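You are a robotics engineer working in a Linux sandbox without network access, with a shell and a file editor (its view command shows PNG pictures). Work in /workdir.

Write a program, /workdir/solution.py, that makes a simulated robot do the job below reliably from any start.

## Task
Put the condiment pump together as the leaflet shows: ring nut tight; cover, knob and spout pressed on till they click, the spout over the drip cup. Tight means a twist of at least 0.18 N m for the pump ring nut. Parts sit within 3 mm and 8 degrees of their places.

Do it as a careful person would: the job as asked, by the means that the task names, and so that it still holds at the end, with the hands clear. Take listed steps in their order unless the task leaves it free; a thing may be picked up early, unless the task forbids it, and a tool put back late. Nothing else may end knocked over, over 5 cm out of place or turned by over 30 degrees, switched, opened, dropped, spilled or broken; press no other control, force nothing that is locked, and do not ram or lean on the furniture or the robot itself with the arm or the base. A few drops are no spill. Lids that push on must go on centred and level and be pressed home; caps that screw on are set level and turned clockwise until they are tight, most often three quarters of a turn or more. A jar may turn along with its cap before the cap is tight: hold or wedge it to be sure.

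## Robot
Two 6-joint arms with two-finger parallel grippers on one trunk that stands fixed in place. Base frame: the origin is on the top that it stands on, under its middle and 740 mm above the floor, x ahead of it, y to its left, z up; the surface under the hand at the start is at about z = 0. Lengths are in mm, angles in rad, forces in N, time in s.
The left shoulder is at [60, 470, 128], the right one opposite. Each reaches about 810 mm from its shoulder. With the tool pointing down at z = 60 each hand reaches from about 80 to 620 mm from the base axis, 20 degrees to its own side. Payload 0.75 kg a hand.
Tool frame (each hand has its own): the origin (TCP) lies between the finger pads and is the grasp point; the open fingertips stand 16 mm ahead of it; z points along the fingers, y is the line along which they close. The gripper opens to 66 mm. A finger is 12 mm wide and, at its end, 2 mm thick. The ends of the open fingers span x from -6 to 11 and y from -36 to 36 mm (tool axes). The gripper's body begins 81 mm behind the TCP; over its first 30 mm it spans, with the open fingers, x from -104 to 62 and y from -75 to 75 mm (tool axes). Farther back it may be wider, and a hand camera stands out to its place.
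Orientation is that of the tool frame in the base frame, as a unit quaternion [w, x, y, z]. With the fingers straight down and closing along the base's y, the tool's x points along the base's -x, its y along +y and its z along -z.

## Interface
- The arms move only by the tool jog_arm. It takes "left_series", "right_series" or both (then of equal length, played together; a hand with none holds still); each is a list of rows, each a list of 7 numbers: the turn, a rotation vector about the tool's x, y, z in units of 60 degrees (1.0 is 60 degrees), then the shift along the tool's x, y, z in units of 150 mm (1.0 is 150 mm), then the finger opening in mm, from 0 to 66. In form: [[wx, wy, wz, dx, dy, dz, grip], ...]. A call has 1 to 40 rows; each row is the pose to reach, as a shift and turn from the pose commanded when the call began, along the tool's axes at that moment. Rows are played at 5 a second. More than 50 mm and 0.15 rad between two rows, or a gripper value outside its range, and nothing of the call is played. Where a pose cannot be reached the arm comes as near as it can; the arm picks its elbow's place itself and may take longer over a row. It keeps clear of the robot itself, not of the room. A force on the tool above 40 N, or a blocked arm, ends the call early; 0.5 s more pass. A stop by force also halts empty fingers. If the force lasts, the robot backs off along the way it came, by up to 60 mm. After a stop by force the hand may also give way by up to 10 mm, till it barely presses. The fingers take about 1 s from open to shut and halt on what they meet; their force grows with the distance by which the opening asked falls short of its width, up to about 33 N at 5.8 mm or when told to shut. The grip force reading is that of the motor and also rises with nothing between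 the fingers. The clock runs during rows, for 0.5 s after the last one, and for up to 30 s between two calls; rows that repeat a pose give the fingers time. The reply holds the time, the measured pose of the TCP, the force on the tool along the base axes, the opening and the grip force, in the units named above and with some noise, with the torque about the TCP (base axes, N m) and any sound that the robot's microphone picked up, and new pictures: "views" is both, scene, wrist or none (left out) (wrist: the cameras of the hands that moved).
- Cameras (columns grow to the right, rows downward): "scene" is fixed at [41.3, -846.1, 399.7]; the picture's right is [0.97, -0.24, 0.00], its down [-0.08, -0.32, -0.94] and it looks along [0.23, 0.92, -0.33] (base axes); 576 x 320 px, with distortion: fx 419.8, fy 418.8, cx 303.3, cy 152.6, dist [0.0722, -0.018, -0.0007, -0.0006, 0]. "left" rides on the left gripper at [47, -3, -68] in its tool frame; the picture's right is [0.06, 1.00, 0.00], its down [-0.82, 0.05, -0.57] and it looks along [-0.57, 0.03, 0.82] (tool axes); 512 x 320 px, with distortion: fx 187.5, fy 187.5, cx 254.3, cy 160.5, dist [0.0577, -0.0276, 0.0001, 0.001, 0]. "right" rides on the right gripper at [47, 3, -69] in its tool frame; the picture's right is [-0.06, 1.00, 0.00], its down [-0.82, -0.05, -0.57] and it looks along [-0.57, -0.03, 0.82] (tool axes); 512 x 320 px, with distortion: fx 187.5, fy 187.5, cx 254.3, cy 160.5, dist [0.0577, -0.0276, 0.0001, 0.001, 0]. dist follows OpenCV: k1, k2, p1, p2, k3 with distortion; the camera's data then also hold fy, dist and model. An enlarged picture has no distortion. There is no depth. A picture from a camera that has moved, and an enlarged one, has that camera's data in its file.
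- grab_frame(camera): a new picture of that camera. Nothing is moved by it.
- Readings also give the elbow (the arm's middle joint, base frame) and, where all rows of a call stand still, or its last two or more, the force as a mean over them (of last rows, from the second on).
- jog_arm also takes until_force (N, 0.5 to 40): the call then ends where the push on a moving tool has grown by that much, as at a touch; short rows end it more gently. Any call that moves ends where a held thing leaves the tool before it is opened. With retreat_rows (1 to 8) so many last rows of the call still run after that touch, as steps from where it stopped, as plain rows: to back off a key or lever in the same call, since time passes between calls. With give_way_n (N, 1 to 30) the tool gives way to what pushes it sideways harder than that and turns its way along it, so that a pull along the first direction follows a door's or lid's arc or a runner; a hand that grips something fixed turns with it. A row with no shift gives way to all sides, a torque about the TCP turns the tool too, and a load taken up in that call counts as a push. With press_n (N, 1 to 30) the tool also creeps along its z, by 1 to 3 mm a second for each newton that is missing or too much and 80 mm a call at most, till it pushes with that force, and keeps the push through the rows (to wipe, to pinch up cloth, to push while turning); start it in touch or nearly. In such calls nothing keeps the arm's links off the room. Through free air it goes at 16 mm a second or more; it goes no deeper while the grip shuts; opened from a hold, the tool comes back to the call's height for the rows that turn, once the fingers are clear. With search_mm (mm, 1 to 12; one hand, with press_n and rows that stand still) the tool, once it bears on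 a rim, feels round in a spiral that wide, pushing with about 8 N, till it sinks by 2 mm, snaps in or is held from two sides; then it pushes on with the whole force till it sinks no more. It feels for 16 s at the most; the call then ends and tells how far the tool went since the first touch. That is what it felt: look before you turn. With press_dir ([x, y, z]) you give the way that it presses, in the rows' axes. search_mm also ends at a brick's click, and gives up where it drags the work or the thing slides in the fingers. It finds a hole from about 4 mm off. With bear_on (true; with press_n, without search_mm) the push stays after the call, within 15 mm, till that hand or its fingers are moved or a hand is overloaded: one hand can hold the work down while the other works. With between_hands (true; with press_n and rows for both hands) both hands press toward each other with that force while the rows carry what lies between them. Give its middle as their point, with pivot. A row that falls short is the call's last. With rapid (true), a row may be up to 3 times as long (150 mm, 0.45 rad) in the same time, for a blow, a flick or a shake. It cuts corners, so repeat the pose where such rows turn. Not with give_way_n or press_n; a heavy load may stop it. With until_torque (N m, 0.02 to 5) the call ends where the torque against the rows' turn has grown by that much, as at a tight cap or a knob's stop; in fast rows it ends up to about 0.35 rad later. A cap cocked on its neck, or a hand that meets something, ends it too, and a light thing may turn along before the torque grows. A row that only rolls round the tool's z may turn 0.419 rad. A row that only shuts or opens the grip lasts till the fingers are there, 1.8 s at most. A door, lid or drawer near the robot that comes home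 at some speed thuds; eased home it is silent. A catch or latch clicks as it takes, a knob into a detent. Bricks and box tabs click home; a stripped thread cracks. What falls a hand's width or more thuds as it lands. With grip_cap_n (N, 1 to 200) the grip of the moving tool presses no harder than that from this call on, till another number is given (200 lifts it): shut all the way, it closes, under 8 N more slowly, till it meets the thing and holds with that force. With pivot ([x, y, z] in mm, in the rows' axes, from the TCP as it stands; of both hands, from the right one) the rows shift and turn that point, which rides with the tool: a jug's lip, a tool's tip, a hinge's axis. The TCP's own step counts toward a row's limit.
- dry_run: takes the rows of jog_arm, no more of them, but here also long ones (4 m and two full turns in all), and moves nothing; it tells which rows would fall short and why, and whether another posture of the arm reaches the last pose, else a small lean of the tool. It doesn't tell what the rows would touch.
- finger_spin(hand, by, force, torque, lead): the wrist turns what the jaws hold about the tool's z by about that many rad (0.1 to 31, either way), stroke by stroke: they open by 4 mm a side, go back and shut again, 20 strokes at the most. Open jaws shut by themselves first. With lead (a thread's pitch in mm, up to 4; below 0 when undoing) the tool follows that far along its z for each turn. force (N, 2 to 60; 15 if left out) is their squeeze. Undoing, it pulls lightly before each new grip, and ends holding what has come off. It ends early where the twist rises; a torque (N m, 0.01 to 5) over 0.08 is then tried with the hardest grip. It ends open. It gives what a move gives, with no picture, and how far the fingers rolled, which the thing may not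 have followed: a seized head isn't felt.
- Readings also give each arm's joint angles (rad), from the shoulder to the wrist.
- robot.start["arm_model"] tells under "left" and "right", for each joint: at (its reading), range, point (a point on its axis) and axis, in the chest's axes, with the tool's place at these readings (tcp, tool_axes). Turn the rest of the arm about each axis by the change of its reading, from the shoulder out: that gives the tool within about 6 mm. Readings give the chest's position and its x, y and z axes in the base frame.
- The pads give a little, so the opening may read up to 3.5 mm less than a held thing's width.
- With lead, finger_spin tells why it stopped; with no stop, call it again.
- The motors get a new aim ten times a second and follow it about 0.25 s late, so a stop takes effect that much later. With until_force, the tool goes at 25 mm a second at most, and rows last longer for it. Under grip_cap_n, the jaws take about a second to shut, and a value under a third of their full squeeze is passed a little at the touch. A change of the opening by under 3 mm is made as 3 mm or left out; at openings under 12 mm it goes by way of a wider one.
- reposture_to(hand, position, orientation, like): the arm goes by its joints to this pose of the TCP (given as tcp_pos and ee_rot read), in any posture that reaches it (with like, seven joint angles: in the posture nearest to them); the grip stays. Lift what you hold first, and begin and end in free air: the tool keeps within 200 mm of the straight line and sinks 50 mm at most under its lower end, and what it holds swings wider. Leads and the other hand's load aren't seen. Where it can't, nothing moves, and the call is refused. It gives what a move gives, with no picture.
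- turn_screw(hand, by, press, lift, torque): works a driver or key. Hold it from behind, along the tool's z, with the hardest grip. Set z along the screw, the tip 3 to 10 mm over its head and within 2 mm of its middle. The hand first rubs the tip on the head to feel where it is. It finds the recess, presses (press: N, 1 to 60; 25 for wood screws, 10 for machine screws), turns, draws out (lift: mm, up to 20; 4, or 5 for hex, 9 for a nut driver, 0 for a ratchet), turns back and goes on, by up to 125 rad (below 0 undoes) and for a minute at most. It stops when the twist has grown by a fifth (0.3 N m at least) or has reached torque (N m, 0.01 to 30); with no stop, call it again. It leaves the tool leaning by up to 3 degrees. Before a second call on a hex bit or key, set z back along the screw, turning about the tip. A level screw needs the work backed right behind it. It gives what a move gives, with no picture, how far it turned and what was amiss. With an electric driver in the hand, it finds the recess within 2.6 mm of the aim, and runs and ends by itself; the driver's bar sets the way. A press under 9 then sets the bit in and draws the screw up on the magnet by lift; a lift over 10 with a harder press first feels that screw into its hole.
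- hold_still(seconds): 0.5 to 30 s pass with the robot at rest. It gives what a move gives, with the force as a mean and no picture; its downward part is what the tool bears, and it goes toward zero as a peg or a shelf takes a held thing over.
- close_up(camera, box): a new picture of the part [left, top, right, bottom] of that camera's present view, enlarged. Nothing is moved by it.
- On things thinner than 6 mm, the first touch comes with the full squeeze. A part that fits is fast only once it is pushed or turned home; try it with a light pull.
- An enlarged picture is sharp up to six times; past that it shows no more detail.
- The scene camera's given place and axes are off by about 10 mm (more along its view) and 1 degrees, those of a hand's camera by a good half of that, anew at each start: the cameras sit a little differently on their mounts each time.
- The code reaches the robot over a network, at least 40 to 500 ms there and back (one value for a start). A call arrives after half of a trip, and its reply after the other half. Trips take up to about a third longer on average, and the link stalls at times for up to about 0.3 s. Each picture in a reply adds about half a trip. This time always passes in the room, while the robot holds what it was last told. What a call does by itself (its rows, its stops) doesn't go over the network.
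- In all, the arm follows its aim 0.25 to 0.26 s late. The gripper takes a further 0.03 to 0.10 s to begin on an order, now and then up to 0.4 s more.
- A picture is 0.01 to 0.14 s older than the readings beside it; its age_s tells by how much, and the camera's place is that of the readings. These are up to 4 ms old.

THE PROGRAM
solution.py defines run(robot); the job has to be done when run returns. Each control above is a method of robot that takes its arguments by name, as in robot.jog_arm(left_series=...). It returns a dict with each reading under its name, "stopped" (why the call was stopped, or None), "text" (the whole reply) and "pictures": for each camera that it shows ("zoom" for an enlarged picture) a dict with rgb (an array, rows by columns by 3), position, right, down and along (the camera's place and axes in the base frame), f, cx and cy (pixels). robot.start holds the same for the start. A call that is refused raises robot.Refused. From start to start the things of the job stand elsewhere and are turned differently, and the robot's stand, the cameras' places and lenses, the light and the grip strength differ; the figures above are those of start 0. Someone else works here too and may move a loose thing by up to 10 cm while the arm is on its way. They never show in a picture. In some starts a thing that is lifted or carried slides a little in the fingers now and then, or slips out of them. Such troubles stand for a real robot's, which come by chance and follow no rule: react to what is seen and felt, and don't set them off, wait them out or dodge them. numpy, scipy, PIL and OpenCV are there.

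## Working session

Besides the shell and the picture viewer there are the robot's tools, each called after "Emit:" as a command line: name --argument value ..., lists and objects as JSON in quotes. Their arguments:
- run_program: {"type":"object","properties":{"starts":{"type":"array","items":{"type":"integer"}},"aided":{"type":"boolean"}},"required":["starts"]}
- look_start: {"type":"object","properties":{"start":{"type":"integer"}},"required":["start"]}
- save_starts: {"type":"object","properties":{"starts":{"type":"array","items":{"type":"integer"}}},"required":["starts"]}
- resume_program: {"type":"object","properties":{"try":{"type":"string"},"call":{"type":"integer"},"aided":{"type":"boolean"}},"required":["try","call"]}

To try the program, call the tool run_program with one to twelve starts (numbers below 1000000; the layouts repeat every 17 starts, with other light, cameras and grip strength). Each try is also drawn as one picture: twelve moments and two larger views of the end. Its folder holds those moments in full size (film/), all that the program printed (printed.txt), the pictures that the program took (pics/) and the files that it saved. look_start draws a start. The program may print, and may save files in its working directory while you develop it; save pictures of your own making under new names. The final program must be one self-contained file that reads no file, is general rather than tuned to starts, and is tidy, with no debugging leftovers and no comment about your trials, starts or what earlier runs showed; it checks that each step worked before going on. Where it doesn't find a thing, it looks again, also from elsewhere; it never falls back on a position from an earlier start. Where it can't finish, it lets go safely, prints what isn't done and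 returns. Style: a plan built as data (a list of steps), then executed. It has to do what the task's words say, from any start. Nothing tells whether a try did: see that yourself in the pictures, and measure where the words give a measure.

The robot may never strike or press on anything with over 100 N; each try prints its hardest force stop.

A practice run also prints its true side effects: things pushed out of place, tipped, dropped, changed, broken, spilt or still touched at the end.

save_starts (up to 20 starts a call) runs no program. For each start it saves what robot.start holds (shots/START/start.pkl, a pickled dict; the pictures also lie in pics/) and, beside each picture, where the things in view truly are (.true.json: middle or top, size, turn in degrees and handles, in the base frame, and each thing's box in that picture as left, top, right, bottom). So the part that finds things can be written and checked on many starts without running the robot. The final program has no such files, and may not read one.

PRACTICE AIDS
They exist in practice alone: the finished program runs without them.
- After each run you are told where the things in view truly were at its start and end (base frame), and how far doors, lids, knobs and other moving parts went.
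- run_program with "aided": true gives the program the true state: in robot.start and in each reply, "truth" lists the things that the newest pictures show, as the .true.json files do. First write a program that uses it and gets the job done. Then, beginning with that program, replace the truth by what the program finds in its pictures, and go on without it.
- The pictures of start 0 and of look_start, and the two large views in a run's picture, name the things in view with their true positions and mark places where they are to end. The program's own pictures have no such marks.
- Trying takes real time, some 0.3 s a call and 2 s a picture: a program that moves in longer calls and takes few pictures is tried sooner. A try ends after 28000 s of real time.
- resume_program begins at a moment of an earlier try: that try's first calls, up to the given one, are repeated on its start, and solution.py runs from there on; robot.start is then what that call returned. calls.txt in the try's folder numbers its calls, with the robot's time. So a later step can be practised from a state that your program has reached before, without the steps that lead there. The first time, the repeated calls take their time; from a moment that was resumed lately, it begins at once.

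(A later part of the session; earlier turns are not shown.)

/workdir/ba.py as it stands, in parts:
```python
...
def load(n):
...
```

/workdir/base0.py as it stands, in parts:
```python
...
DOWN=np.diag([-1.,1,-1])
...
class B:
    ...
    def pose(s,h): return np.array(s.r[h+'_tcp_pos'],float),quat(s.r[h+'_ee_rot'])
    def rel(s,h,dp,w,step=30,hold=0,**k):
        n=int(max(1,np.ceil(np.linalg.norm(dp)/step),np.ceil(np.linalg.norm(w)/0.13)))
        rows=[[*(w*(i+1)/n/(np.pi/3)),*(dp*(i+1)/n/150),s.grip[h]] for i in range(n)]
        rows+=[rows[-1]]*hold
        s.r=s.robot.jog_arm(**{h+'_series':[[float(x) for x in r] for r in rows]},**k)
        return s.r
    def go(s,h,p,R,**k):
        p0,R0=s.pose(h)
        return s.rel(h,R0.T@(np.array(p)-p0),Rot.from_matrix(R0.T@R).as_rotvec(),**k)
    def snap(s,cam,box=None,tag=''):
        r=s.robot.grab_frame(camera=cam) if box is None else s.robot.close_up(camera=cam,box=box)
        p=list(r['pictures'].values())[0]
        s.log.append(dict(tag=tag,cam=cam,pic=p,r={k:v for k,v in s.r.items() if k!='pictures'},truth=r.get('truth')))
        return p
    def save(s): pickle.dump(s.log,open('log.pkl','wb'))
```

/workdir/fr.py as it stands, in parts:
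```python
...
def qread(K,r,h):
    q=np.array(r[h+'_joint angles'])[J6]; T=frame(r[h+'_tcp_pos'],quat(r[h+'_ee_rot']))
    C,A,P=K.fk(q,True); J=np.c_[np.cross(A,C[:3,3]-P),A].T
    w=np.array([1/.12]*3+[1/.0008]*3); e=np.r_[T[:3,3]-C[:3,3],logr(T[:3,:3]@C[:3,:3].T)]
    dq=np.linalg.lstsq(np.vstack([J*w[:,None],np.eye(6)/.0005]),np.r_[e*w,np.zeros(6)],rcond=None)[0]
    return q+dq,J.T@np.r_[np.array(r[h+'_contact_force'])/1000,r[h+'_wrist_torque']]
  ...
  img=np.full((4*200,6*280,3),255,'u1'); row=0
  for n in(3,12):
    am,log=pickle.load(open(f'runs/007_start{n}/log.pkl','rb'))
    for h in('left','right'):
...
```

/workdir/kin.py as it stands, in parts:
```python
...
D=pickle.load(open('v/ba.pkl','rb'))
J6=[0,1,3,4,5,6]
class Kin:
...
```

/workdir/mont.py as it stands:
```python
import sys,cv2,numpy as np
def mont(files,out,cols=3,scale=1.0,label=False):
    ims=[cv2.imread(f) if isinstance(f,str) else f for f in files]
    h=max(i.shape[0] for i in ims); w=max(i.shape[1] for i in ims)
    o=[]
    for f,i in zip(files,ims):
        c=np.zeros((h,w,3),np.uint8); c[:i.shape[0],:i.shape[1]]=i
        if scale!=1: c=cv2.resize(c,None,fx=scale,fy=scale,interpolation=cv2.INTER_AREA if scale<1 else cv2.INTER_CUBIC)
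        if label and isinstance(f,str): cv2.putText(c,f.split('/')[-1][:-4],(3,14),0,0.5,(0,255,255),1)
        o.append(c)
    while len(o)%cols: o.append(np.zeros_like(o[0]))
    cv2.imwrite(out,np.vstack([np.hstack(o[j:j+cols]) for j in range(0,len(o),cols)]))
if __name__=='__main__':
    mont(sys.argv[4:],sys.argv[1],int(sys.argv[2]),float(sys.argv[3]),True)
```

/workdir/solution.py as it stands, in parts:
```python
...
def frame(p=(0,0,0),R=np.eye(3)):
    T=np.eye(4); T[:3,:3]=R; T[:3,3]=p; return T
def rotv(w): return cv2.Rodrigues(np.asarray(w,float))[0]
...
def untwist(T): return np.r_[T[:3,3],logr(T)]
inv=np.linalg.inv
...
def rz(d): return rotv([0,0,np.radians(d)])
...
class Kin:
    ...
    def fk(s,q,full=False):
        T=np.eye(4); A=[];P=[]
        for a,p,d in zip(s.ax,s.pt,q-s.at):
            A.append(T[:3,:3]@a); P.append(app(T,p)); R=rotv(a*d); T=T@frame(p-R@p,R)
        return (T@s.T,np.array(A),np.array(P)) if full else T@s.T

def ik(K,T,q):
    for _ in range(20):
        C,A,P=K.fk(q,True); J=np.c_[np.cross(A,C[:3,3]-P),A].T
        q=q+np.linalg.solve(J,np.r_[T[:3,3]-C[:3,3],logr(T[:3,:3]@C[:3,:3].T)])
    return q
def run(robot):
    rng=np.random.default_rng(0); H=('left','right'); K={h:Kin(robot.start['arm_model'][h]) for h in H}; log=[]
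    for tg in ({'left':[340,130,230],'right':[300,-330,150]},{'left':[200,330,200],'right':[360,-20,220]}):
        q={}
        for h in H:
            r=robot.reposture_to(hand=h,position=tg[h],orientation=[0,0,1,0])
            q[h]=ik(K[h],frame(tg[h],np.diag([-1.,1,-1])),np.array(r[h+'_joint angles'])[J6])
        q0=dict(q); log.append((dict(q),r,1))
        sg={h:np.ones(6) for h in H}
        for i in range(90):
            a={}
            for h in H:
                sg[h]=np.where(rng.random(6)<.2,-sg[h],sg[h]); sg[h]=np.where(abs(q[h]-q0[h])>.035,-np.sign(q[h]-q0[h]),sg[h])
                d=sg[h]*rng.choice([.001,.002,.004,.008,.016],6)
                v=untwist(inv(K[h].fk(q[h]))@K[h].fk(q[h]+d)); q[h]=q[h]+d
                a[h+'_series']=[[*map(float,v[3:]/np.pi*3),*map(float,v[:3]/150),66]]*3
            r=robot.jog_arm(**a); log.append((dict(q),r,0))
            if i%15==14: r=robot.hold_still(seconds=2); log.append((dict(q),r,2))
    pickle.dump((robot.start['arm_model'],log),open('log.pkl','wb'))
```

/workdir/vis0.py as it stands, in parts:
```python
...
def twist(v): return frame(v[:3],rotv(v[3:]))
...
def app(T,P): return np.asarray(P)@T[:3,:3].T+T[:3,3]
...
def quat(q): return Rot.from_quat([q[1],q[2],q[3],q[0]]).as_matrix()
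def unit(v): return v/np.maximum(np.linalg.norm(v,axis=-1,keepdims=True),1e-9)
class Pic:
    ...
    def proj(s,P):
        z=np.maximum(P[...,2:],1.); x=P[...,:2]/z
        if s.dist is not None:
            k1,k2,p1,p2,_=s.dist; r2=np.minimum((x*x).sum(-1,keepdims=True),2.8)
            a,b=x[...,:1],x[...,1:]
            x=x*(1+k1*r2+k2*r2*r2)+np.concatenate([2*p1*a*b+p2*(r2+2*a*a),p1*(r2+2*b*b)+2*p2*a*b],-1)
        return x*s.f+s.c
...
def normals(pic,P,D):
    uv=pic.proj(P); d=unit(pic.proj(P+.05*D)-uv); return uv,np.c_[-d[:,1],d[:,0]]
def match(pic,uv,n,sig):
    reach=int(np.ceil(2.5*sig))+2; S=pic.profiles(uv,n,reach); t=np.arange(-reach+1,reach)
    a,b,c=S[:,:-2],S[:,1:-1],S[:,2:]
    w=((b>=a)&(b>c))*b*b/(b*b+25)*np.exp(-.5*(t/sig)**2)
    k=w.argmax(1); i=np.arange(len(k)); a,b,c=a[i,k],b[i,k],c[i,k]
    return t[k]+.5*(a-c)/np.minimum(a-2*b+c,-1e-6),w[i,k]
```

View /workdir/v/a.png

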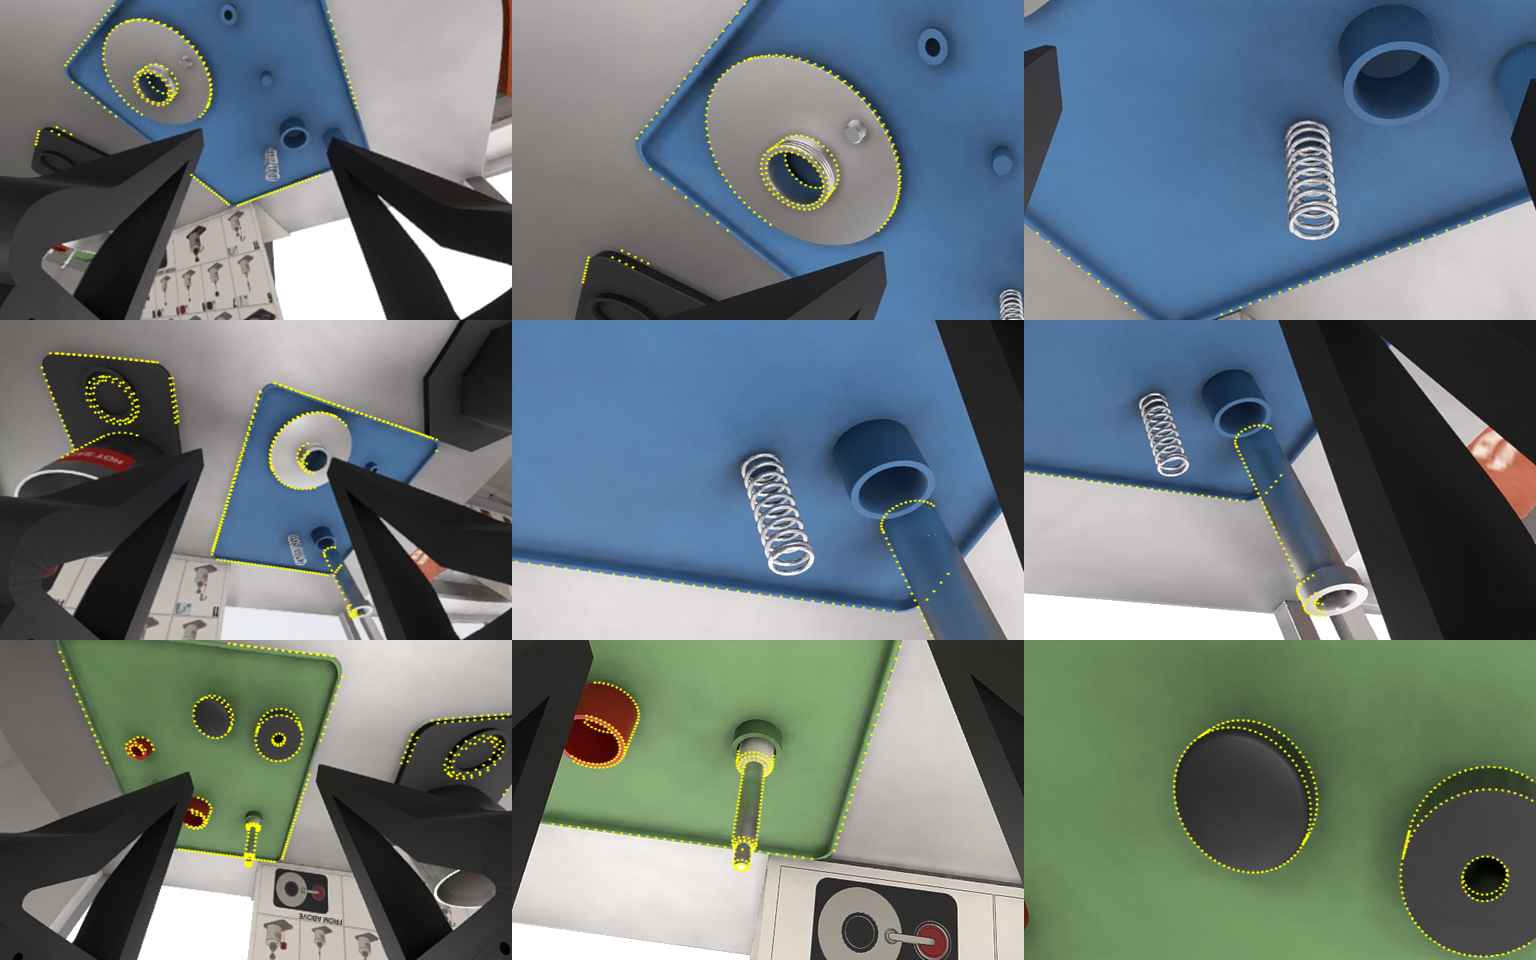

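```bash
cd /workdir; python3 - <<'EOF'
s=open('solution.py').read()
s=s.replace("""        q={}
        for h in H:
            r=robot""","""        if not log: q={}
        for h in H:
            if log:
                q1=ik(K[h],frame(tg[h],np.diag([-1.,1,-1])),q[h]); rows=[]
                for u in np.linspace(0,1,15):
                    v=untwist(inv(K[h].fk(q[h]))@K[h].fk(q[h]+u*(q1-q[h]))); rows.append([*map(float,v[3:]/np.pi*3),*map(float,v[:3]/150),66])
                r=robot.jog_arm(**{h+'_series':rows}); q[h]=q1; continue
            r=robot""").replace("    pickle.dump","        pickle.dump")
open('solution.py','w').write(s)
EOF
tail -28 solution.py | head -14; sed -i 's/007_start/008_start/; s/for n in(3,12)/for n in(3,)/' fr.py
```

```text
    for _ in range(20):
        C,A,P=K.fk(q,True); J=np.c_[np.cross(A,C[:3,3]-P),A].T
        q=q+np.linalg.solve(J,np.r_[T[:3,3]-C[:3,3],logr(T[:3,:3]@C[:3,:3].T)])
    return q
def run(robot):
    rng=np.random.default_rng(0); H=('left','right'); K={h:Kin(robot.start['arm_model'][h]) for h in H}; log=[]
    for tg in ({'left':[340,130,230],'right':[300,-330,150]},{'left':[200,330,200],'right':[360,-20,220]}):
        if not log: q={}
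        for h in H:
            if log:
                q1=ik(K[h],frame(tg[h],np.diag([-1.,1,-1])),q[h]); rows=[]
                for u in np.linspace(0,1,15):
                    v=untwist(inv(K[h].fk(q[h]))@K[h].fk(q[h]+u*(q1-q[h]))); rows.append([*map(float,v[3:]/np.pi*3),*map(float,v[:3]/150),66])
                r=robot.jog_arm(**{h+'_series':rows}); q[h]=q1; continue
```

Emit:
run_program --starts '[3]' --aided true

```text
start 3: the program ran to its end; ended at 269 s after 196 calls; force stops 0; side effects: none; picture: runs/008_start3/film.png
truly, at the start (base frame, mm): pump jar middle [360.0, -45.0, 56.0], turned -94.0 degrees; pump barrel middle [320.0, 426.0, 62.0], turned -69.0 degrees; pump spring middle [448.0, 299.0, 32.0], turned 1.0 degrees; pump plunger middle [382.0, -220.0, 49.0], turned 90.0 degrees; portion collar middle [441.0, -329.0, 12.0], turned -97.0 degrees; drip cup middle [447.0, -249.0, 19.0], turned -143.0 degrees; pump cover middle [272.0, 265.0, 20.0], turned -55.0 degrees; pump ring nut middle [201.0, -201.0, 17.0], turned -54.0 degrees; pump knob middle [76.0, -294.0, 14.0], turned 113.0 degrees; pump spout middle [344.0, -369.0, 30.0], turned -110.0 degrees; green drying tray middle [327.0, -295.0, 8.0], turned -90.0 degrees; blue drying tray middle [327.0, 315.0, 15.0], turned -90.0 degrees
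truly, at the end (base frame, mm): pump jar middle [360.0, -45.0, 56.0], turned -94.0 degrees; pump barrel middle [320.0, 426.0, 62.0], turned -69.0 degrees; pump spring middle [448.0, 299.0, 32.0], turned 1.0 degrees; pump plunger middle [382.0, -220.0, 49.0], turned 90.0 degrees; portion collar middle [441.0, -329.0, 12.0], turned -97.0 degrees; drip cup middle [447.0, -249.0, 19.0], turned -143.0 degrees; pump cover middle [272.0, 265.0, 20.0], turned -55.0 degrees; pump ring nut middle [201.0, -201.0, 17.0], turned -54.0 degrees; pump knob middle [76.0, -294.0, 14.0], turned 113.0 degrees; pump spout middle [344.0, -369.0, 30.0], turned -110.0 degrees; blue drying tray middle [327.0, 315.0, 15.0], turned -90.0 degrees; condiment pump leaflet middle [597.0, 10.0, 133.0], turned -90.0 degrees; green drying tray middle [327.0, -295.0, 8.0], turned -90.0 degrees
```

```bash
cd /workdir; rm v/a.png; python3 fr.py
```

```text
3 l   0.9  3.4 e1.58 k  32 n7.2 z-1.4 | 16.9 11.9 e1.58 k  42 n17.5 z-10.5 |  8.0  5.2 e3.00 k 171 n8.1 z-8.6 |  0.1  2.7 e1.90 k  12 n11.1 z-1.0 | -0.3  2.5 e3.16 k  71 n16.0 z-3.7 |  0.7  2.1 e2.29 k   3 n7.7 z-0.1
   creep [0.17 0.69 0.63 0.22 0.54 0.05]
3 l   2.6  2.8 e2.67 k  16 n9.2 z-2.1 |  6.0  5.5 e1.92 k  20 n16.8 z-1.3 | 10.1  6.0 e1.62 k 178 n3.8 z-10.7 | -1.4  2.3 e1.75 k  30 n4.7 z 1.5 | -2.3  4.5 e1.93 k  75 n7.2 z 1.2 |  3.0  2.0 e3.16 k   1 n27.7 z-4.8
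   creep [0.17 0.97 1.05 0.16 0.22 0.17]
3 r   0.4  3.4 e2.08 k  17 n9.2 z 0.1 |  9.8  8.3 e1.52 k  56 n9.4 z-7.9 |  6.8  7.1 e1.81 k 185 n4.3 z-6.9 |  1.0  2.6 e1.96 k  12 n10.2 z 0.5 |  0.4  3.0 e2.12 k  53 n14.2 z-4.7 |  0.7  2.1 e2.95 k   1 n32.0 z 4.9
   creep [0.11 0.58 1.21 0.4  0.48 0.29]
3 r  -0.2  2.1 e1.42 k  32 n8.4 z-1.5 |-44.4 29.5 e13.53 k  16 n40.9 z55.5 |128.7 23.3 e39.60 k  -9 n85.6 z-129.8 |  0.6  2.6 e2.03 k  14 n8.2 z-1.6 |-60.7 13.5 e20.50 k  23 n50.1 z54.1 |  1.3  2.6 e2.09 k   3 n11.9 z-1.1
   creep [0.33 0.72 1.33 0.49 0.44 0.24]
```

View /workdir/v/a.png

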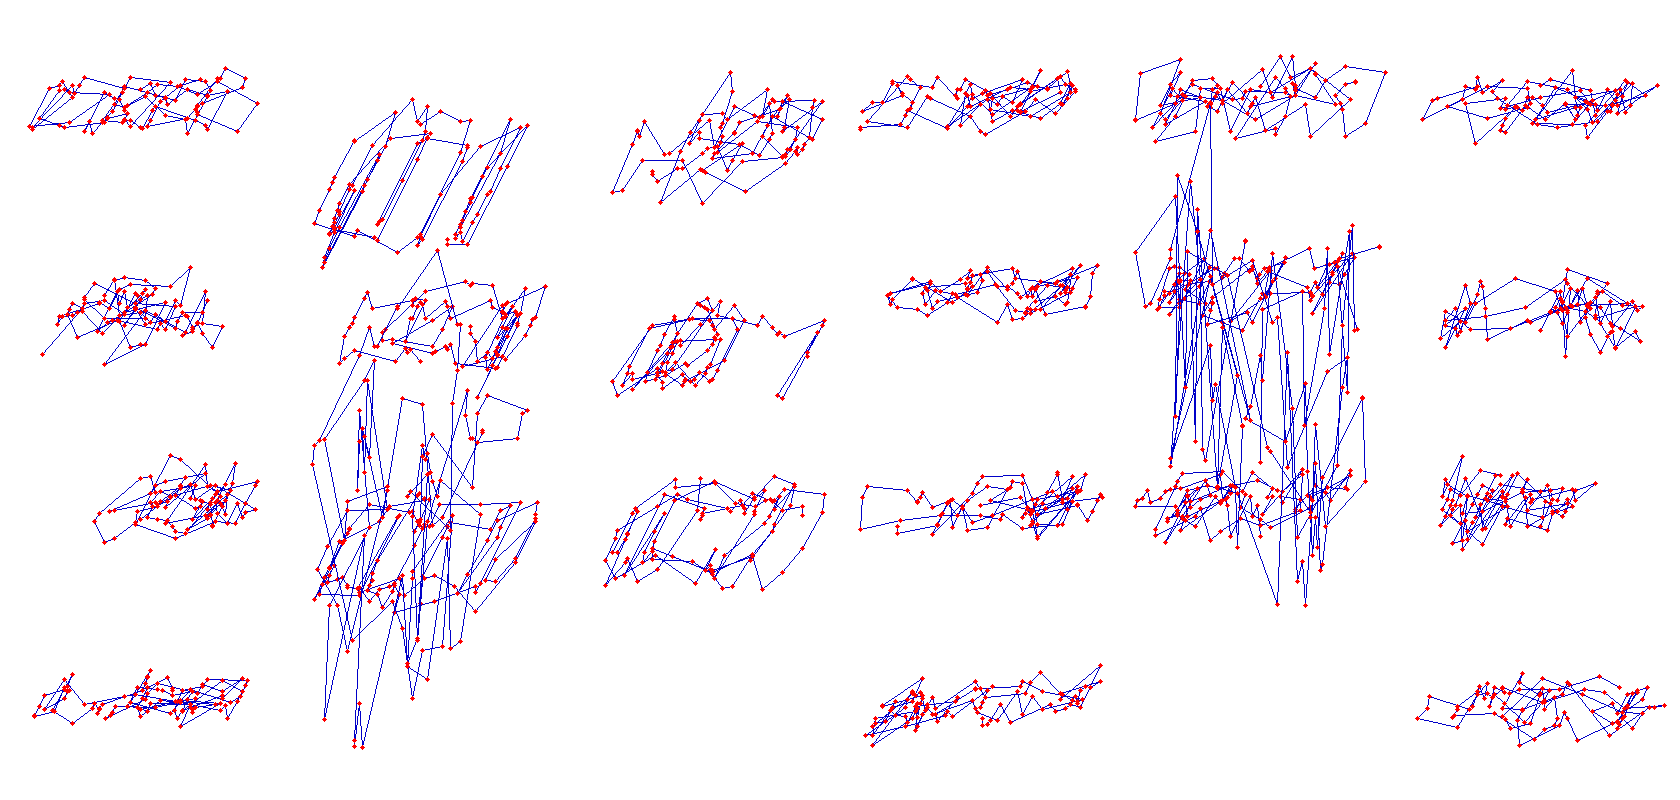

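```bash
cd /workdir
python3 - <<'EOF'
from fr import *
am,log=pickle.load(open('runs/008_start3/log.pkl','rb')); h='left'; K=Kin(am[h])
print(np.linalg.norm(np.diff(K.pt,axis=0),axis=1),np.linalg.norm(K.pt[4]-K.pt[2]),np.linalg.norm(K.T[:3,3]-K.pt[4]))
np.set_printoptions(precision=1)
pc=pq=None
for c,r,k in log[1:34]:
    q,t=qread(K,r,h)
    if pc is not None: print(k,'dcmd',np.round((c[h]-pc)*1e3).astype(int),'dq',(q-pq)*1e3,'err',(c[h]-q)*1e3)
    pc,pq=c[h],q
EOF
```

```text
[ 48.   305.85 200.01 100.01 104.75] 300.01976601550774 199.78783746764964
0 dcmd [ 2  8  8  2  4 16] dq [ 4.5 10.  -2.  -4.5  8.3 18. ] err [  0.8  -4.2 -10.4   1.4   4.4   2. ]
0 dcmd [8 4 4 2 8 2] dq [9.  3.8 0.  0.3 6.2 7. ] err [-0.2 -4.  -6.4  3.   6.3 -3. ]
0 dcmd [ 4 -4 16  1 16 -1] dq [-0.3  2.5  4.1  3.7 22.2 -4. ] err [  4.1 -10.5   5.5   0.4   0.1  -0. ]
0 dcmd [  8 -16   1   4 -16  -8] dq [ 8.5  0.3  4.8  3.1 -8.7 -3.1] err [  3.7 -26.8   1.7   1.3  -7.2  -5. ]
0 dcmd [  2  -1  -4  16  -2 -16] dq [  3.8  -0.4   2.5  13.2  -8.3 -16.3] err [  1.9 -27.5  -4.7   4.   -1.   -4.7]
0 dcmd [ -1  -8  -1  -4 -16  16] dq [  0.1  -4.9  -0.2   0.5 -10.8   5.3] err [  0.8 -30.5  -5.5  -0.5  -6.2   6. ]
0 dcmd [ -8 -16   1  -4  -4   2] dq [ -0.5 -20.4   2.9  -5.1 -10.8  11. ] err [ -6.8 -26.1  -7.4   0.6   0.6  -3. ]
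0 dcmd [-1 -1 -1 -2 -1  1] dq [-3.9  0.2  0.2 -0.5  0.3 -0.5] err [ -3.9 -27.3  -8.6  -0.9  -0.7  -1.5]
0 dcmd [ -8 -16  -1  -4  -8   2] dq [ -8.7 -18.6   1.   -5.  -12.3   0.8] err [ -3.2 -24.7 -10.5   0.1   3.5  -0.3]
0 dcmd [ -8   2  16 -16  -4  -4] dq [-11.8  -0.5   9.8 -10.7  -0.3  -4.8] err [  0.6 -22.2  -4.3  -5.3  -0.2   0.5]
0 dcmd [ -8   4  16   8 -16  16] dq [ -5.9  -0.2  17.1   1.8 -17.3  14.7] err [ -1.5 -17.9  -5.4   1.    1.1   1.8]
0 dcmd [ -4   1  -1   1  -2 -16] dq [ -4.6  -0.5   1.4   3.2  -1.5 -12.7] err [ -0.9 -16.4  -7.9  -1.3   0.7  -1.5]
0 dcmd [  4   1  -2  16  -1 -16] dq [  0.4   0.1   0.1  12.1   0.4 -13.6] err [  2.7 -15.5  -9.9   2.6  -0.7  -3.9]
0 dcmd [ 16   8  -2   8 -16   8] dq [ 18.2   0.6  -0.7   8.5 -12.6   1.6] err [  0.5  -8.1 -11.2   2.1  -4.1   2.5]
2 dcmd [0 0 0 0 0 0] dq [ 0.2  0.2 -0.4  0.1 -0.3  0. ] err [  0.4  -8.3 -10.8   2.1  -3.8   2.5]
0 dcmd [ 1 16  1  4  2 16] dq [ 2.3 10.2  0.   0.2 -7.2 19.3] err [-0.9 -2.5 -9.8  5.8  5.4 -0.9]
0 dcmd [ 8 -4 -2 -4 16  1] dq [ 4.9  2.8 -0.5  0.1 13.2  2.3] err [  2.2  -9.3 -11.3   1.7   8.2  -2.1]
0 dcmd [ 8 -8 -8 -4 -8  4] dq [  9.3  -0.3 -12.   -1.4   2.9  -0.2] err [  0.9 -17.1  -7.3  -1.   -2.8   2.1]
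0 dcmd [  8 -16   2  -1   2   4] dq [ 7.2 -0.6 -0.2 -0.6  3.2  7.1] err [  1.7 -32.5  -5.1  -1.4  -4.   -1. ]
0 dcmd [-8  2  8 16  8 16] dq [-0.5 -0.8  2.1 10.4  3.4 12.1] err [ -5.8 -29.7   0.8   4.3   0.7   2.9]
0 dcmd [ -1   4  -4   1  -4 -16] dq [ -1.8  -0.2   0.    3.7   0.  -10.4] err [ -5.1 -25.5  -3.2   1.6  -3.4  -2.7]
0 dcmd [ -4  16   1 -16  -8   2] dq [ -5.    1.3  -0.5 -12.2  -3.1  -1.4] err [ -4.1 -10.8  -1.7  -2.3  -8.3   0.7]
0 dcmd [-16  -1   1  -1  16   2] dq [-18.9   0.3  -0.4  -1.1  14.1  -0.8] err [ -1.2 -12.1  -0.3  -2.1  -6.4   3.5]
0 dcmd [-1 -4 16 -2  2 -8] dq [-0.2 -0.2 19.6 -2.1 -6.7 -2.1] err [ -2.1 -15.9  -3.9  -2.1   2.3  -2.3]
0 dcmd [-4 -2 -4 -8  8 -8] dq [-0.4  0.4  0.1 -5.7  8.  -2.9] err [ -5.7 -18.4  -8.   -4.3   2.3  -7.4]
0 dcmd [ -1 -16 -16  -2   4  -1] dq [ -1.2  -0.8 -20.8  -7.2  12.5  -3.3] err [ -5.5 -33.5  -3.2   0.9  -6.2  -5.1]
0 dcmd [-4  1 -8  8  8 16] dq [-5.4 -1.  -0.5  6.8 -0.4  7. ] err [ -4.1 -31.5 -10.7   2.1   2.2   3.9]
0 dcmd [ -2   4 -16   8   8   8] dq [ -2.   -0.9 -15.1   6.5   8.8  10.9] err [ -4.1 -26.6 -11.6   3.5   1.4   1. ]
0 dcmd [  1   8   1   4  16 -16] dq [ -0.5  -0.5   0.1   4.9  11.  -14. ] err [ -2.6 -18.1 -10.7   2.6   6.4  -1.1]
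0 dcmd [ -8  -8   8   4   2 -16] dq [ -7.   -0.6   3.8   4.4   3.  -16.1] err [ -3.6 -25.5  -6.5   2.2   5.4  -0.9]
2 dcmd [0 0 0 0 0 0] dq [-0.1 -1.1  0.1 -0.   0.3 -0. ] err [ -3.6 -24.4  -6.6   2.2   5.1  -0.9]
0 dcmd [-1 -2  2  8  8  4] dq [-0.1  0.3 -0.2  4.5 14.   6.9] err [ -4.4 -26.7  -4.4   5.7  -0.9  -3.8]
```

```bash
cd /workdir; python3 - <<'EOF'
s=open('solution.py').read().split('def run(')[0]
s+='''
def run(robot):
    h='left'; K=Kin(robot.start['arm_model'][h]); out={}
    robot.reposture_to(hand='right',position=[300,-330,250],orientation=[0,0,1,0])
    R=rz(-57)@np.diag([-1.,1,-1])@rotv([0,np.radians(-30),0]); T=frame([350,20,220],R)
    r=robot.reposture_to(hand=h,position=[350,20,220],orientation=[float(x) for x in np.roll(Rot.from_matrix(R).as_quat(),1)])
    def row(v): return [*map(float,v[3:]),*map(float,np.array(v[:3])/150),66]
    def test(name,f,n=16):
        out[name]=[robot.jog_arm(left_series=f(i)) for i in range(n)]
    z=np.array([0,0,1.,0,0,0])
    test('zero',lambda i:[row(0*z)])
    test('tiny',lambda i:[row(.05*z*(-1)**i)])
    test('half',lambda i:[row(.5*z*(-1)**i)])
    test('two',lambda i:[row(2*z*(-1)**i)])
    test('ten',lambda i:[row(10*z*(-1)**i)])
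    test('tenslow',lambda i:[row(k*2*z*(-1)**i) for k in (1,2,3,4,5,5,5)])
    test('forty',lambda i:[row(k*10*z*(-1)**i) for k in (1,2,3,4,4)])
    pickle.dump((robot.start['arm_model'],out),open('log.pkl','wb'))
'''
open('solution.py','w').write(s)
EOF
```

```text
(no output)
```

Emit:
run_program --starts '[12]' --aided true

```text
start 12: the program ran to its end; ended at 152 s after 114 calls; force stops 0; side effects: none; picture: runs/009_start12/film.png
truly, at the start (base frame, mm): pump jar middle [336.0, 46.0, 56.0], turned -109.0 degrees; pump barrel middle [430.0, 425.0, 62.0], turned 170.0 degrees; pump spring middle [444.0, 288.0, 32.0], turned 96.0 degrees; pump plunger middle [382.0, -170.0, 49.0], turned 90.0 degrees; portion collar middle [421.0, -325.0, 12.0], turned 138.0 degrees; drip cup middle [448.0, -164.0, 19.0], turned -67.0 degrees; pump cover middle [272.0, 315.0, 20.0], turned -55.0 degrees; pump ring nut middle [237.0, -170.0, 17.0], turned -90.0 degrees; pump knob middle [199.0, -236.0, 18.0], turned -4.0 degrees; pump spout middle [346.0, -320.0, 32.0], turned -110.0 degrees; green drying tray middle [327.0, -245.0, 8.0], turned -90.0 degrees; condiment pump leaflet middle [597.0, 60.0, 133.0], turned -90.0 degrees; blue drying tray middle [327.0, 365.0, 15.0], turned -90.0 degrees
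truly, at the end (base frame, mm): pump jar middle [336.0, 46.0, 56.0], turned -109.0 degrees; pump barrel middle [430.0, 425.0, 62.0], turned 170.0 degrees; pump spring middle [444.0, 288.0, 32.0], turned 96.0 degrees; pump plunger middle [382.0, -170.0, 49.0], turned 90.0 degrees; portion collar middle [421.0, -325.0, 12.0], turned 138.0 degrees; drip cup middle [448.0, -164.0, 19.0], turned -67.0 degrees; pump cover middle [272.0, 315.0, 20.0], turned -55.0 degrees; pump ring nut middle [237.0, -170.0, 17.0], turned -90.0 degrees; pump knob middle [199.0, -236.0, 18.0], turned -4.0 degrees; pump spout middle [346.0, -320.0, 32.0], turned -110.0 degrees; green drying tray middle [327.0, -245.0, 8.0], turned -90.0 degrees; condiment pump leaflet middle [597.0, 60.0, 133.0], turned -90.0 degrees; blue drying tray middle [327.0, 365.0, 15.0], turned -90.0 degrees
```

```bash
cd /workdir; python3 - <<'EOF'
from fr import *
am,out=pickle.load(open('runs/009_start12/log.pkl','rb')); h='left'; K=Kin(am[h])
for k,rs in out.items():
    Q=np.array([qread(K,r,h)[0] for r in rs])[2:]; P=np.array([r['left_tcp_pos'] for r in rs])[2:]; F=np.array([r['left_contact_force']+r['left_wrist_torque'] for r in rs])[2:]
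    f=lambda X:(X[::2].std(0)+X[1::2].std(0))/2
    print(k.ljust(8),f(Q)*1e3,f(P),f(F),P[::2].mean(0)-P[1::2].mean(0))
print(Q[0])
EOF
```

```text
zero     [0.29 1.78 1.45 0.52 0.64 0.1 ] [0.38 0.21 0.49] [0.84 1.21 0.56 0.04 0.02 0.02] [ 0.07  0.01 -0.13]
tiny     [0.15 1.23 0.4  0.09 0.59 0.05] [0.16 0.12 0.59] [0.49 0.83 0.81 0.07 0.04 0.02] [ 0.04  0.01 -0.14]
half     [0.05 0.77 0.3  0.06 0.19 0.01] [0.08 0.1  0.32] [1.54 1.92 1.32 0.07 0.06 0.02] [ 0.01  0.03 -0.06]
two      [0.16 0.14 0.29 0.09 0.69 0.28] [0.08 0.13 0.18] [1.23 1.83 0.97 0.08 0.05 0.02] [ 0.01  0.   -0.01]
ten      [0.79 0.44 0.83 1.93 1.97 1.38] [0.18 0.41 0.41] [2.41 3.37 1.58 0.02 0.03 0.01] [ 1.37 -1.86  1.37]
tenslow  [0.19 0.92 0.74 0.14 2.23 0.1 ] [0.3  0.31 0.41] [1.67 2.56 1.69 0.02 0.01 0.02] [ 1.34 -1.94  1.19]
forty    [0.22 1.54 1.09 0.21 2.08 0.81] [0.24 0.32 0.87] [1.3  1.48 1.02 0.02 0.02 0.02] [  8.44 -13.49 -21.46]
[ 1.    0.35  1.34 -0.    0.95  0.01]
```

```bash
cd /workdir
python3 - <<'EOF'
s=open('base0.py').read()+'''
def run(robot):
    b=B(robot); h='right'
    for yaw in (-14,-104):
        b.go(h,[230,-400,170],rz(yaw)@DOWN); b.go(h,[230,-400,170],rz(yaw)@DOWN,hold=2)
        for g in (66,20):
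            b.grip[h]=g; b.rel(h,np.zeros(3),np.zeros(3),hold=2)
            p=robot.start['pictures']['scene']
            for dz,w in ((30,110),(80,240)):
                d=np.array([230,-400,170+dz])-p['position']; z=d@p['along']; u=p['cx']+p['f']*(d@p['right'])/z; v=p['cy']+p['f']*(d@p['down'])/z
                b.snap('scene',[int(max(u-w*.9,0)),int(max(v-w/2,0)),int(min(u+w*.9,576)),int(v+w/2)],f'{yaw} {g} {dz}')
    b.save()
'''
open('solution.py','w').write(s)
EOF
cat > rect2.py <<'EOF'
from vis0 import *
import mont
L=pickle.load(open('runs/010_start11/log.pkl','rb')); o=[]
for i,ax,w,top,s in((0,0,50,110,4),(4,1,85,110,4),(1,0,125,200,2.3),(7,1,100,200,2.3)):
    l=L[i]; p=Pic(l['pic']); T=frame(l['r']['right_tcp_pos'],quat(l['r']['right_ee_rot']))
    U,Z=np.meshgrid(np.arange(-w,w,1/s),np.arange(-top,35,1/s)); X=np.zeros(U.shape+(3,)); X[...,ax]=U; X[...,2]=Z
    if i==0: X[...,1]=-35
    uv=p.proj(app(inv(p.T)@T,X)).astype('f4'); im=cv2.remap(np.ascontiguousarray(p.rgb[:,:,::-1]),uv[...,0],uv[...,1],cv2.INTER_CUBIC)
    im=(255*(im/255)**.5).astype('u1')
    for u in range(-120,121,20):
        for z in range(-200,35,20): cv2.circle(im,(int((u+w)*s),int((z+top)*s)),3 if u==z==0 else 1,(0,0,255),-1)
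    o.append(cv2.copyMakeBorder(im,0,600-im.shape[0],0,0,0))
cv2.imwrite('v/a.png',cv2.resize(np.hstack(o),None,fx=.85,fy=.85))
EOF
```

```text
(no output)
```

Emit:
run_program --starts '[11]' --aided true

```text
start 11: the program ran to its end; ended at 16 s after 16 calls; force stops 0; side effects: none; picture: runs/010_start11/film.png
truly, at the start (base frame, mm): pump jar middle [331.0, 58.0, 56.0], turned -99.0 degrees; pump barrel middle [358.0, 394.0, 62.0], turned -67.0 degrees; pump spring middle [441.0, 400.0, 32.0], turned 179.0 degrees; pump plunger middle [382.0, -220.0, 49.0], turned 90.0 degrees; portion collar middle [434.0, -336.0, 12.0], turned -176.0 degrees; drip cup middle [443.0, -271.0, 19.0], turned -82.0 degrees; pump cover middle [251.0, 264.0, 20.0], turned -113.0 degrees; pump ring nut middle [235.0, -185.0, 17.0], turned -148.0 degrees; pump knob middle [214.0, -292.0, 18.0], turned 54.0 degrees; pump spout middle [344.0, -369.0, 30.0], turned -110.0 degrees; condiment pump leaflet middle [597.0, 10.0, 133.0], turned -90.0 degrees; green drying tray middle [327.0, -295.0, 8.0], turned -90.0 degrees; blue drying tray middle [327.0, 315.0, 15.0], turned -90.0 degrees
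truly, at the end (base frame, mm): pump jar middle [331.0, 58.0, 56.0], turned -99.0 degrees; pump barrel middle [358.0, 394.0, 62.0], turned -67.0 degrees; valve ball middle [175.0, 320.0, 11.0], turned 91.0 degrees; pump spring middle [441.0, 400.0, 32.0], turned 179.0 degrees; pump plunger middle [382.0, -220.0, 49.0], turned 90.0 degrees; portion collar middle [434.0, -336.0, 12.0], turned -176.0 degrees; drip cup middle [443.0, -271.0, 19.0], turned -82.0 degrees; pump cover middle [251.0, 264.0, 20.0], turned -113.0 degrees; pump ring nut middle [235.0, -185.0, 17.0], turned -148.0 degrees; pump knob middle [214.0, -292.0, 18.0], turned 54.0 degrees; pump spout middle [344.0, -369.0, 30.0], turned -110.0 degrees; green drying tray middle [327.0, -295.0, 8.0], turned -90.0 degrees; condiment pump leaflet middle [597.0, 10.0, 133.0], turned -90.0 degrees; blue drying tray middle [327.0, 315.0, 15.0], turned -90.0 degrees
```

```bash
cd /workdir; rm -f v/a.png; python3 rect2.py
```

```text
(no output)
```

View /workdir/v/a.png

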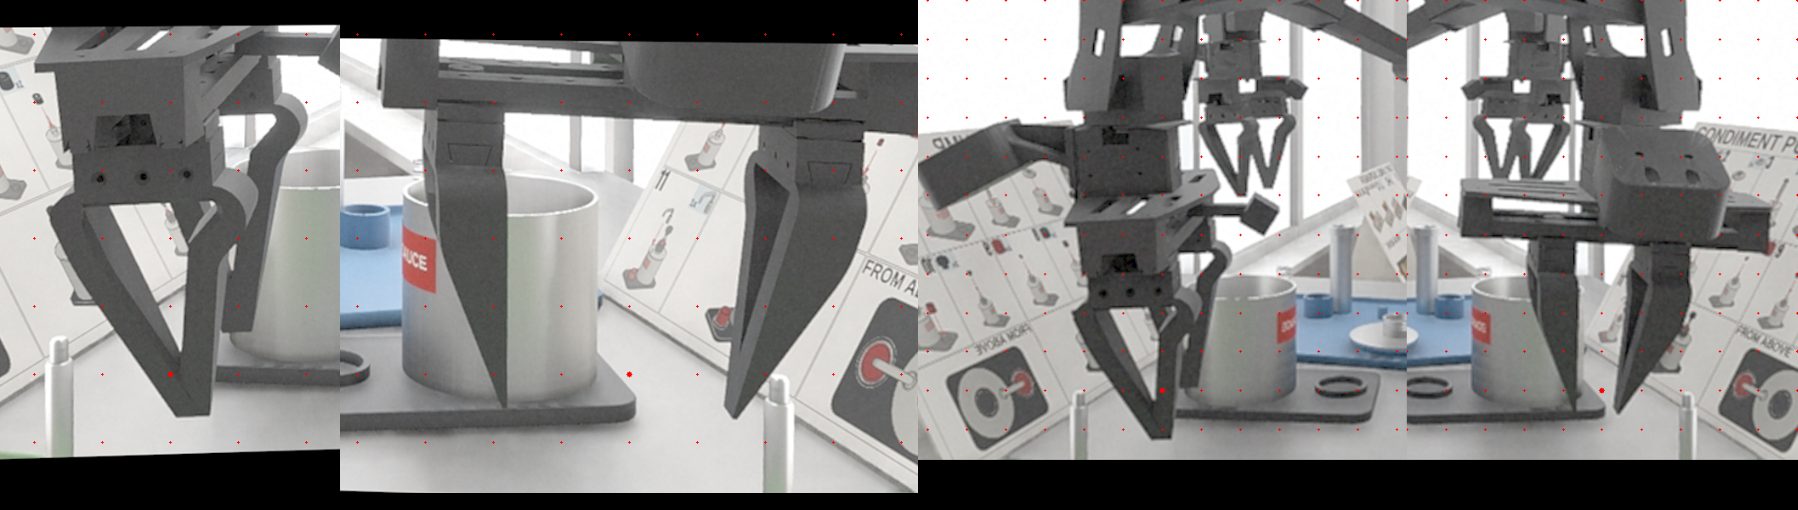

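```bash
cd /workdir; cat > fing.py <<'EOF'
from kin import *
import mont
data=[]
for n,(am,O,V) in D.items():
    L=pickle.load(open(f'runs/006_start{n}/log.pkl','rb'))
    for h in('left','right'):
        K=Kin(am[h]); W=[v for v in V if v['cam']==h and v['score']>.55]
        Q=np.array([v['r'][h+'_joint angles'] for v in W])[:,J6]
        def res(x):
            r=np.array([untwist(inv(K.fk(q+x[6:])@inv(K.fk(q))@v['T0']@twist(x[:6]))@frame([0,0,-2.2])@v['T']) for q,v in zip(Q,W)])
            return np.r_[(r/[.5,.5,.5,.002,.002,.002]).ravel(),x[:3]/5,x[3:6]/.007,x[6:]/.05]
        x=least_squares(res,np.zeros(12),loss='cauchy').x
        F=[l for l in L if l['tag'].startswith('finger') and l['cam']==h and l['r'][h+'_finger_gap']>10]
        M=twist(np.mean([untwist(inv(frame(l['r'][h+'_tcp_pos'],quat(l['r'][h+'_ee_rot'])))@Pic(l['pic']).T) for l in F],0))
        print(h,untwist(M),M[:3,:3].T.ravel().round(3))
        data.append(dict(M=M@twist(x[:6]),pics=[(Pic(l['pic']),l['r'][h+'_finger_gap']) for l in F]))
# A' D | A B | B C
G0=np.array([[9,2,16],[20,20,-35],[9,0,16],[-2,0,16],[-2,0,16],[-30,0,-40.]])
def pts(G,gap):
    P=[];T=[]
    for sg in(1,-1):
        for k,(a,b) in enumerate(((.03,.6),(.15,.85),(.03,.55))):
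            A,B=(G[2*k:2*k+2]+[0,gap/2,0])*[1,sg,1]; u=np.linspace(a,b,12)[:,None]; P.append(A+u*(B-A)); T.append(np.tile(unit(B-A),(12,1)))
    return np.vstack(P),np.vstack(T)
x=np.zeros(18+6*len(data))
def cam(x,i): return inv(twist(x[18+6*i:24+6*i])@data[i]['M'])
for sg in(8,6,4,3,2,1.5,1,.7,.5):
    obs=[]
    for i,d in enumerate(data):
        for pic,gap in d['pics']:
            C=cam(x,i); P,T=pts(G0+x[:18].reshape(6,3),gap); uv,nn=normals(pic,app(C,P),T@C[:3,:3].T)
            ok=(uv[:,0]>3)&(uv[:,0]<508)&(uv[:,1]>3)&(uv[:,1]<316); s=sg*pic.f[0]/187
            e,w=match(pic,uv,nn,s); obs.append((i,pic,gap,uv+e[:,None]*nn,nn,np.sqrt(w*ok)/s/2))
    def res(x):
        G=G0+x[:18].reshape(6,3); Cs=[cam(x,i) for i in range(len(data))]
        return np.concatenate([((pic.proj(app(Cs[i],pts(G,gap)[0]))-uv)*nn).sum(1)*w for i,pic,gap,uv,nn,w in obs]+[x[:18]/np.array([5,3,.01,8,8,.01,5,2,3,5,2,3,5,2,.01,8,2,.01]),(x[18:].reshape(-1,6)/[.7,.7,.7,.002,.002,.007]).ravel()])
    r=least_squares(res,x,max_nfev=4); x=r.x
print(G0+x[:18].reshape(6,3)); print(x[18:].reshape(-1,6)*[1,1,1,57,57,57],r.cost)
ims=[]
for i,k in((0,1),(1,5),(2,0),(3,9),(4,3),(5,4)):
    pic,gap=data[i]['pics'][k]; im=(255*(pic.rgb[:,:,::-1]/255)**.6).astype('u1').copy()
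    for u in pic.proj(app(cam(x,i),pts(G0+x[:18].reshape(6,3),gap)[0])): cv2.circle(im,tuple(np.round(u*16).astype(int)),16,(0,255,255),-1,cv2.LINE_AA,4)
    ims.append(im)
mont.mont(ims,'v/a.png',3)
EOF
rm -f v/a.png; OMP_NUM_THREADS=1 python3 fing.py
```

```text
left [ 47.    -1.95 -68.08  -0.49  -0.46   1.46] [ 0.06  1.    0.   -0.82  0.05 -0.58 -0.57  0.03  0.82]
right [ 47.95   2.5  -68.24  -0.47  -0.5    1.58] [-0.06  1.   -0.   -0.82 -0.05 -0.57 -0.57 -0.03  0.82]
left [ 46.99  -3.63 -68.19  -0.49  -0.46   1.46] [ 0.06  1.   -0.   -0.82  0.05 -0.57 -0.57  0.04  0.82]
right [ 46.07   3.06 -68.3   -0.47  -0.5    1.57] [-0.06  1.   -0.   -0.82 -0.05 -0.57 -0.57 -0.03  0.82]
left [ 46.79  -3.32 -68.33  -0.49  -0.46   1.46] [ 0.06  1.    0.   -0.82  0.05 -0.57 -0.57  0.03  0.82]
right [ 46.38   3.26 -68.25  -0.47  -0.5    1.57] [-0.06  1.    0.   -0.82 -0.05 -0.57 -0.57 -0.04  0.82]
[[  7.95   1.56  16.  ]
 [ 18.28  23.65 -35.  ]
 [  8.81   0.02  15.44]
 [ -1.92  -0.13  15.01]
 [ -1.27  -0.18  16.  ]
 [-21.42   5.44 -40.  ]]
[[ 1.04 -1.55  2.26  0.01  0.   -0.65]
 [-1.7  -0.65  0.2   0.04 -0.01 -0.02]
 [ 0.25  1.98 -2.87 -0.02 -0.04 -0.47]
 [-0.03 -1.27  1.33 -0.01  0.02  0.49]
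 [ 0.41 -0.96  0.02 -0.1   0.02  0.53]
 [-0.01  0.14 -0.87 -0.05  0.01  1.1 ]] 113.7587867258053
```

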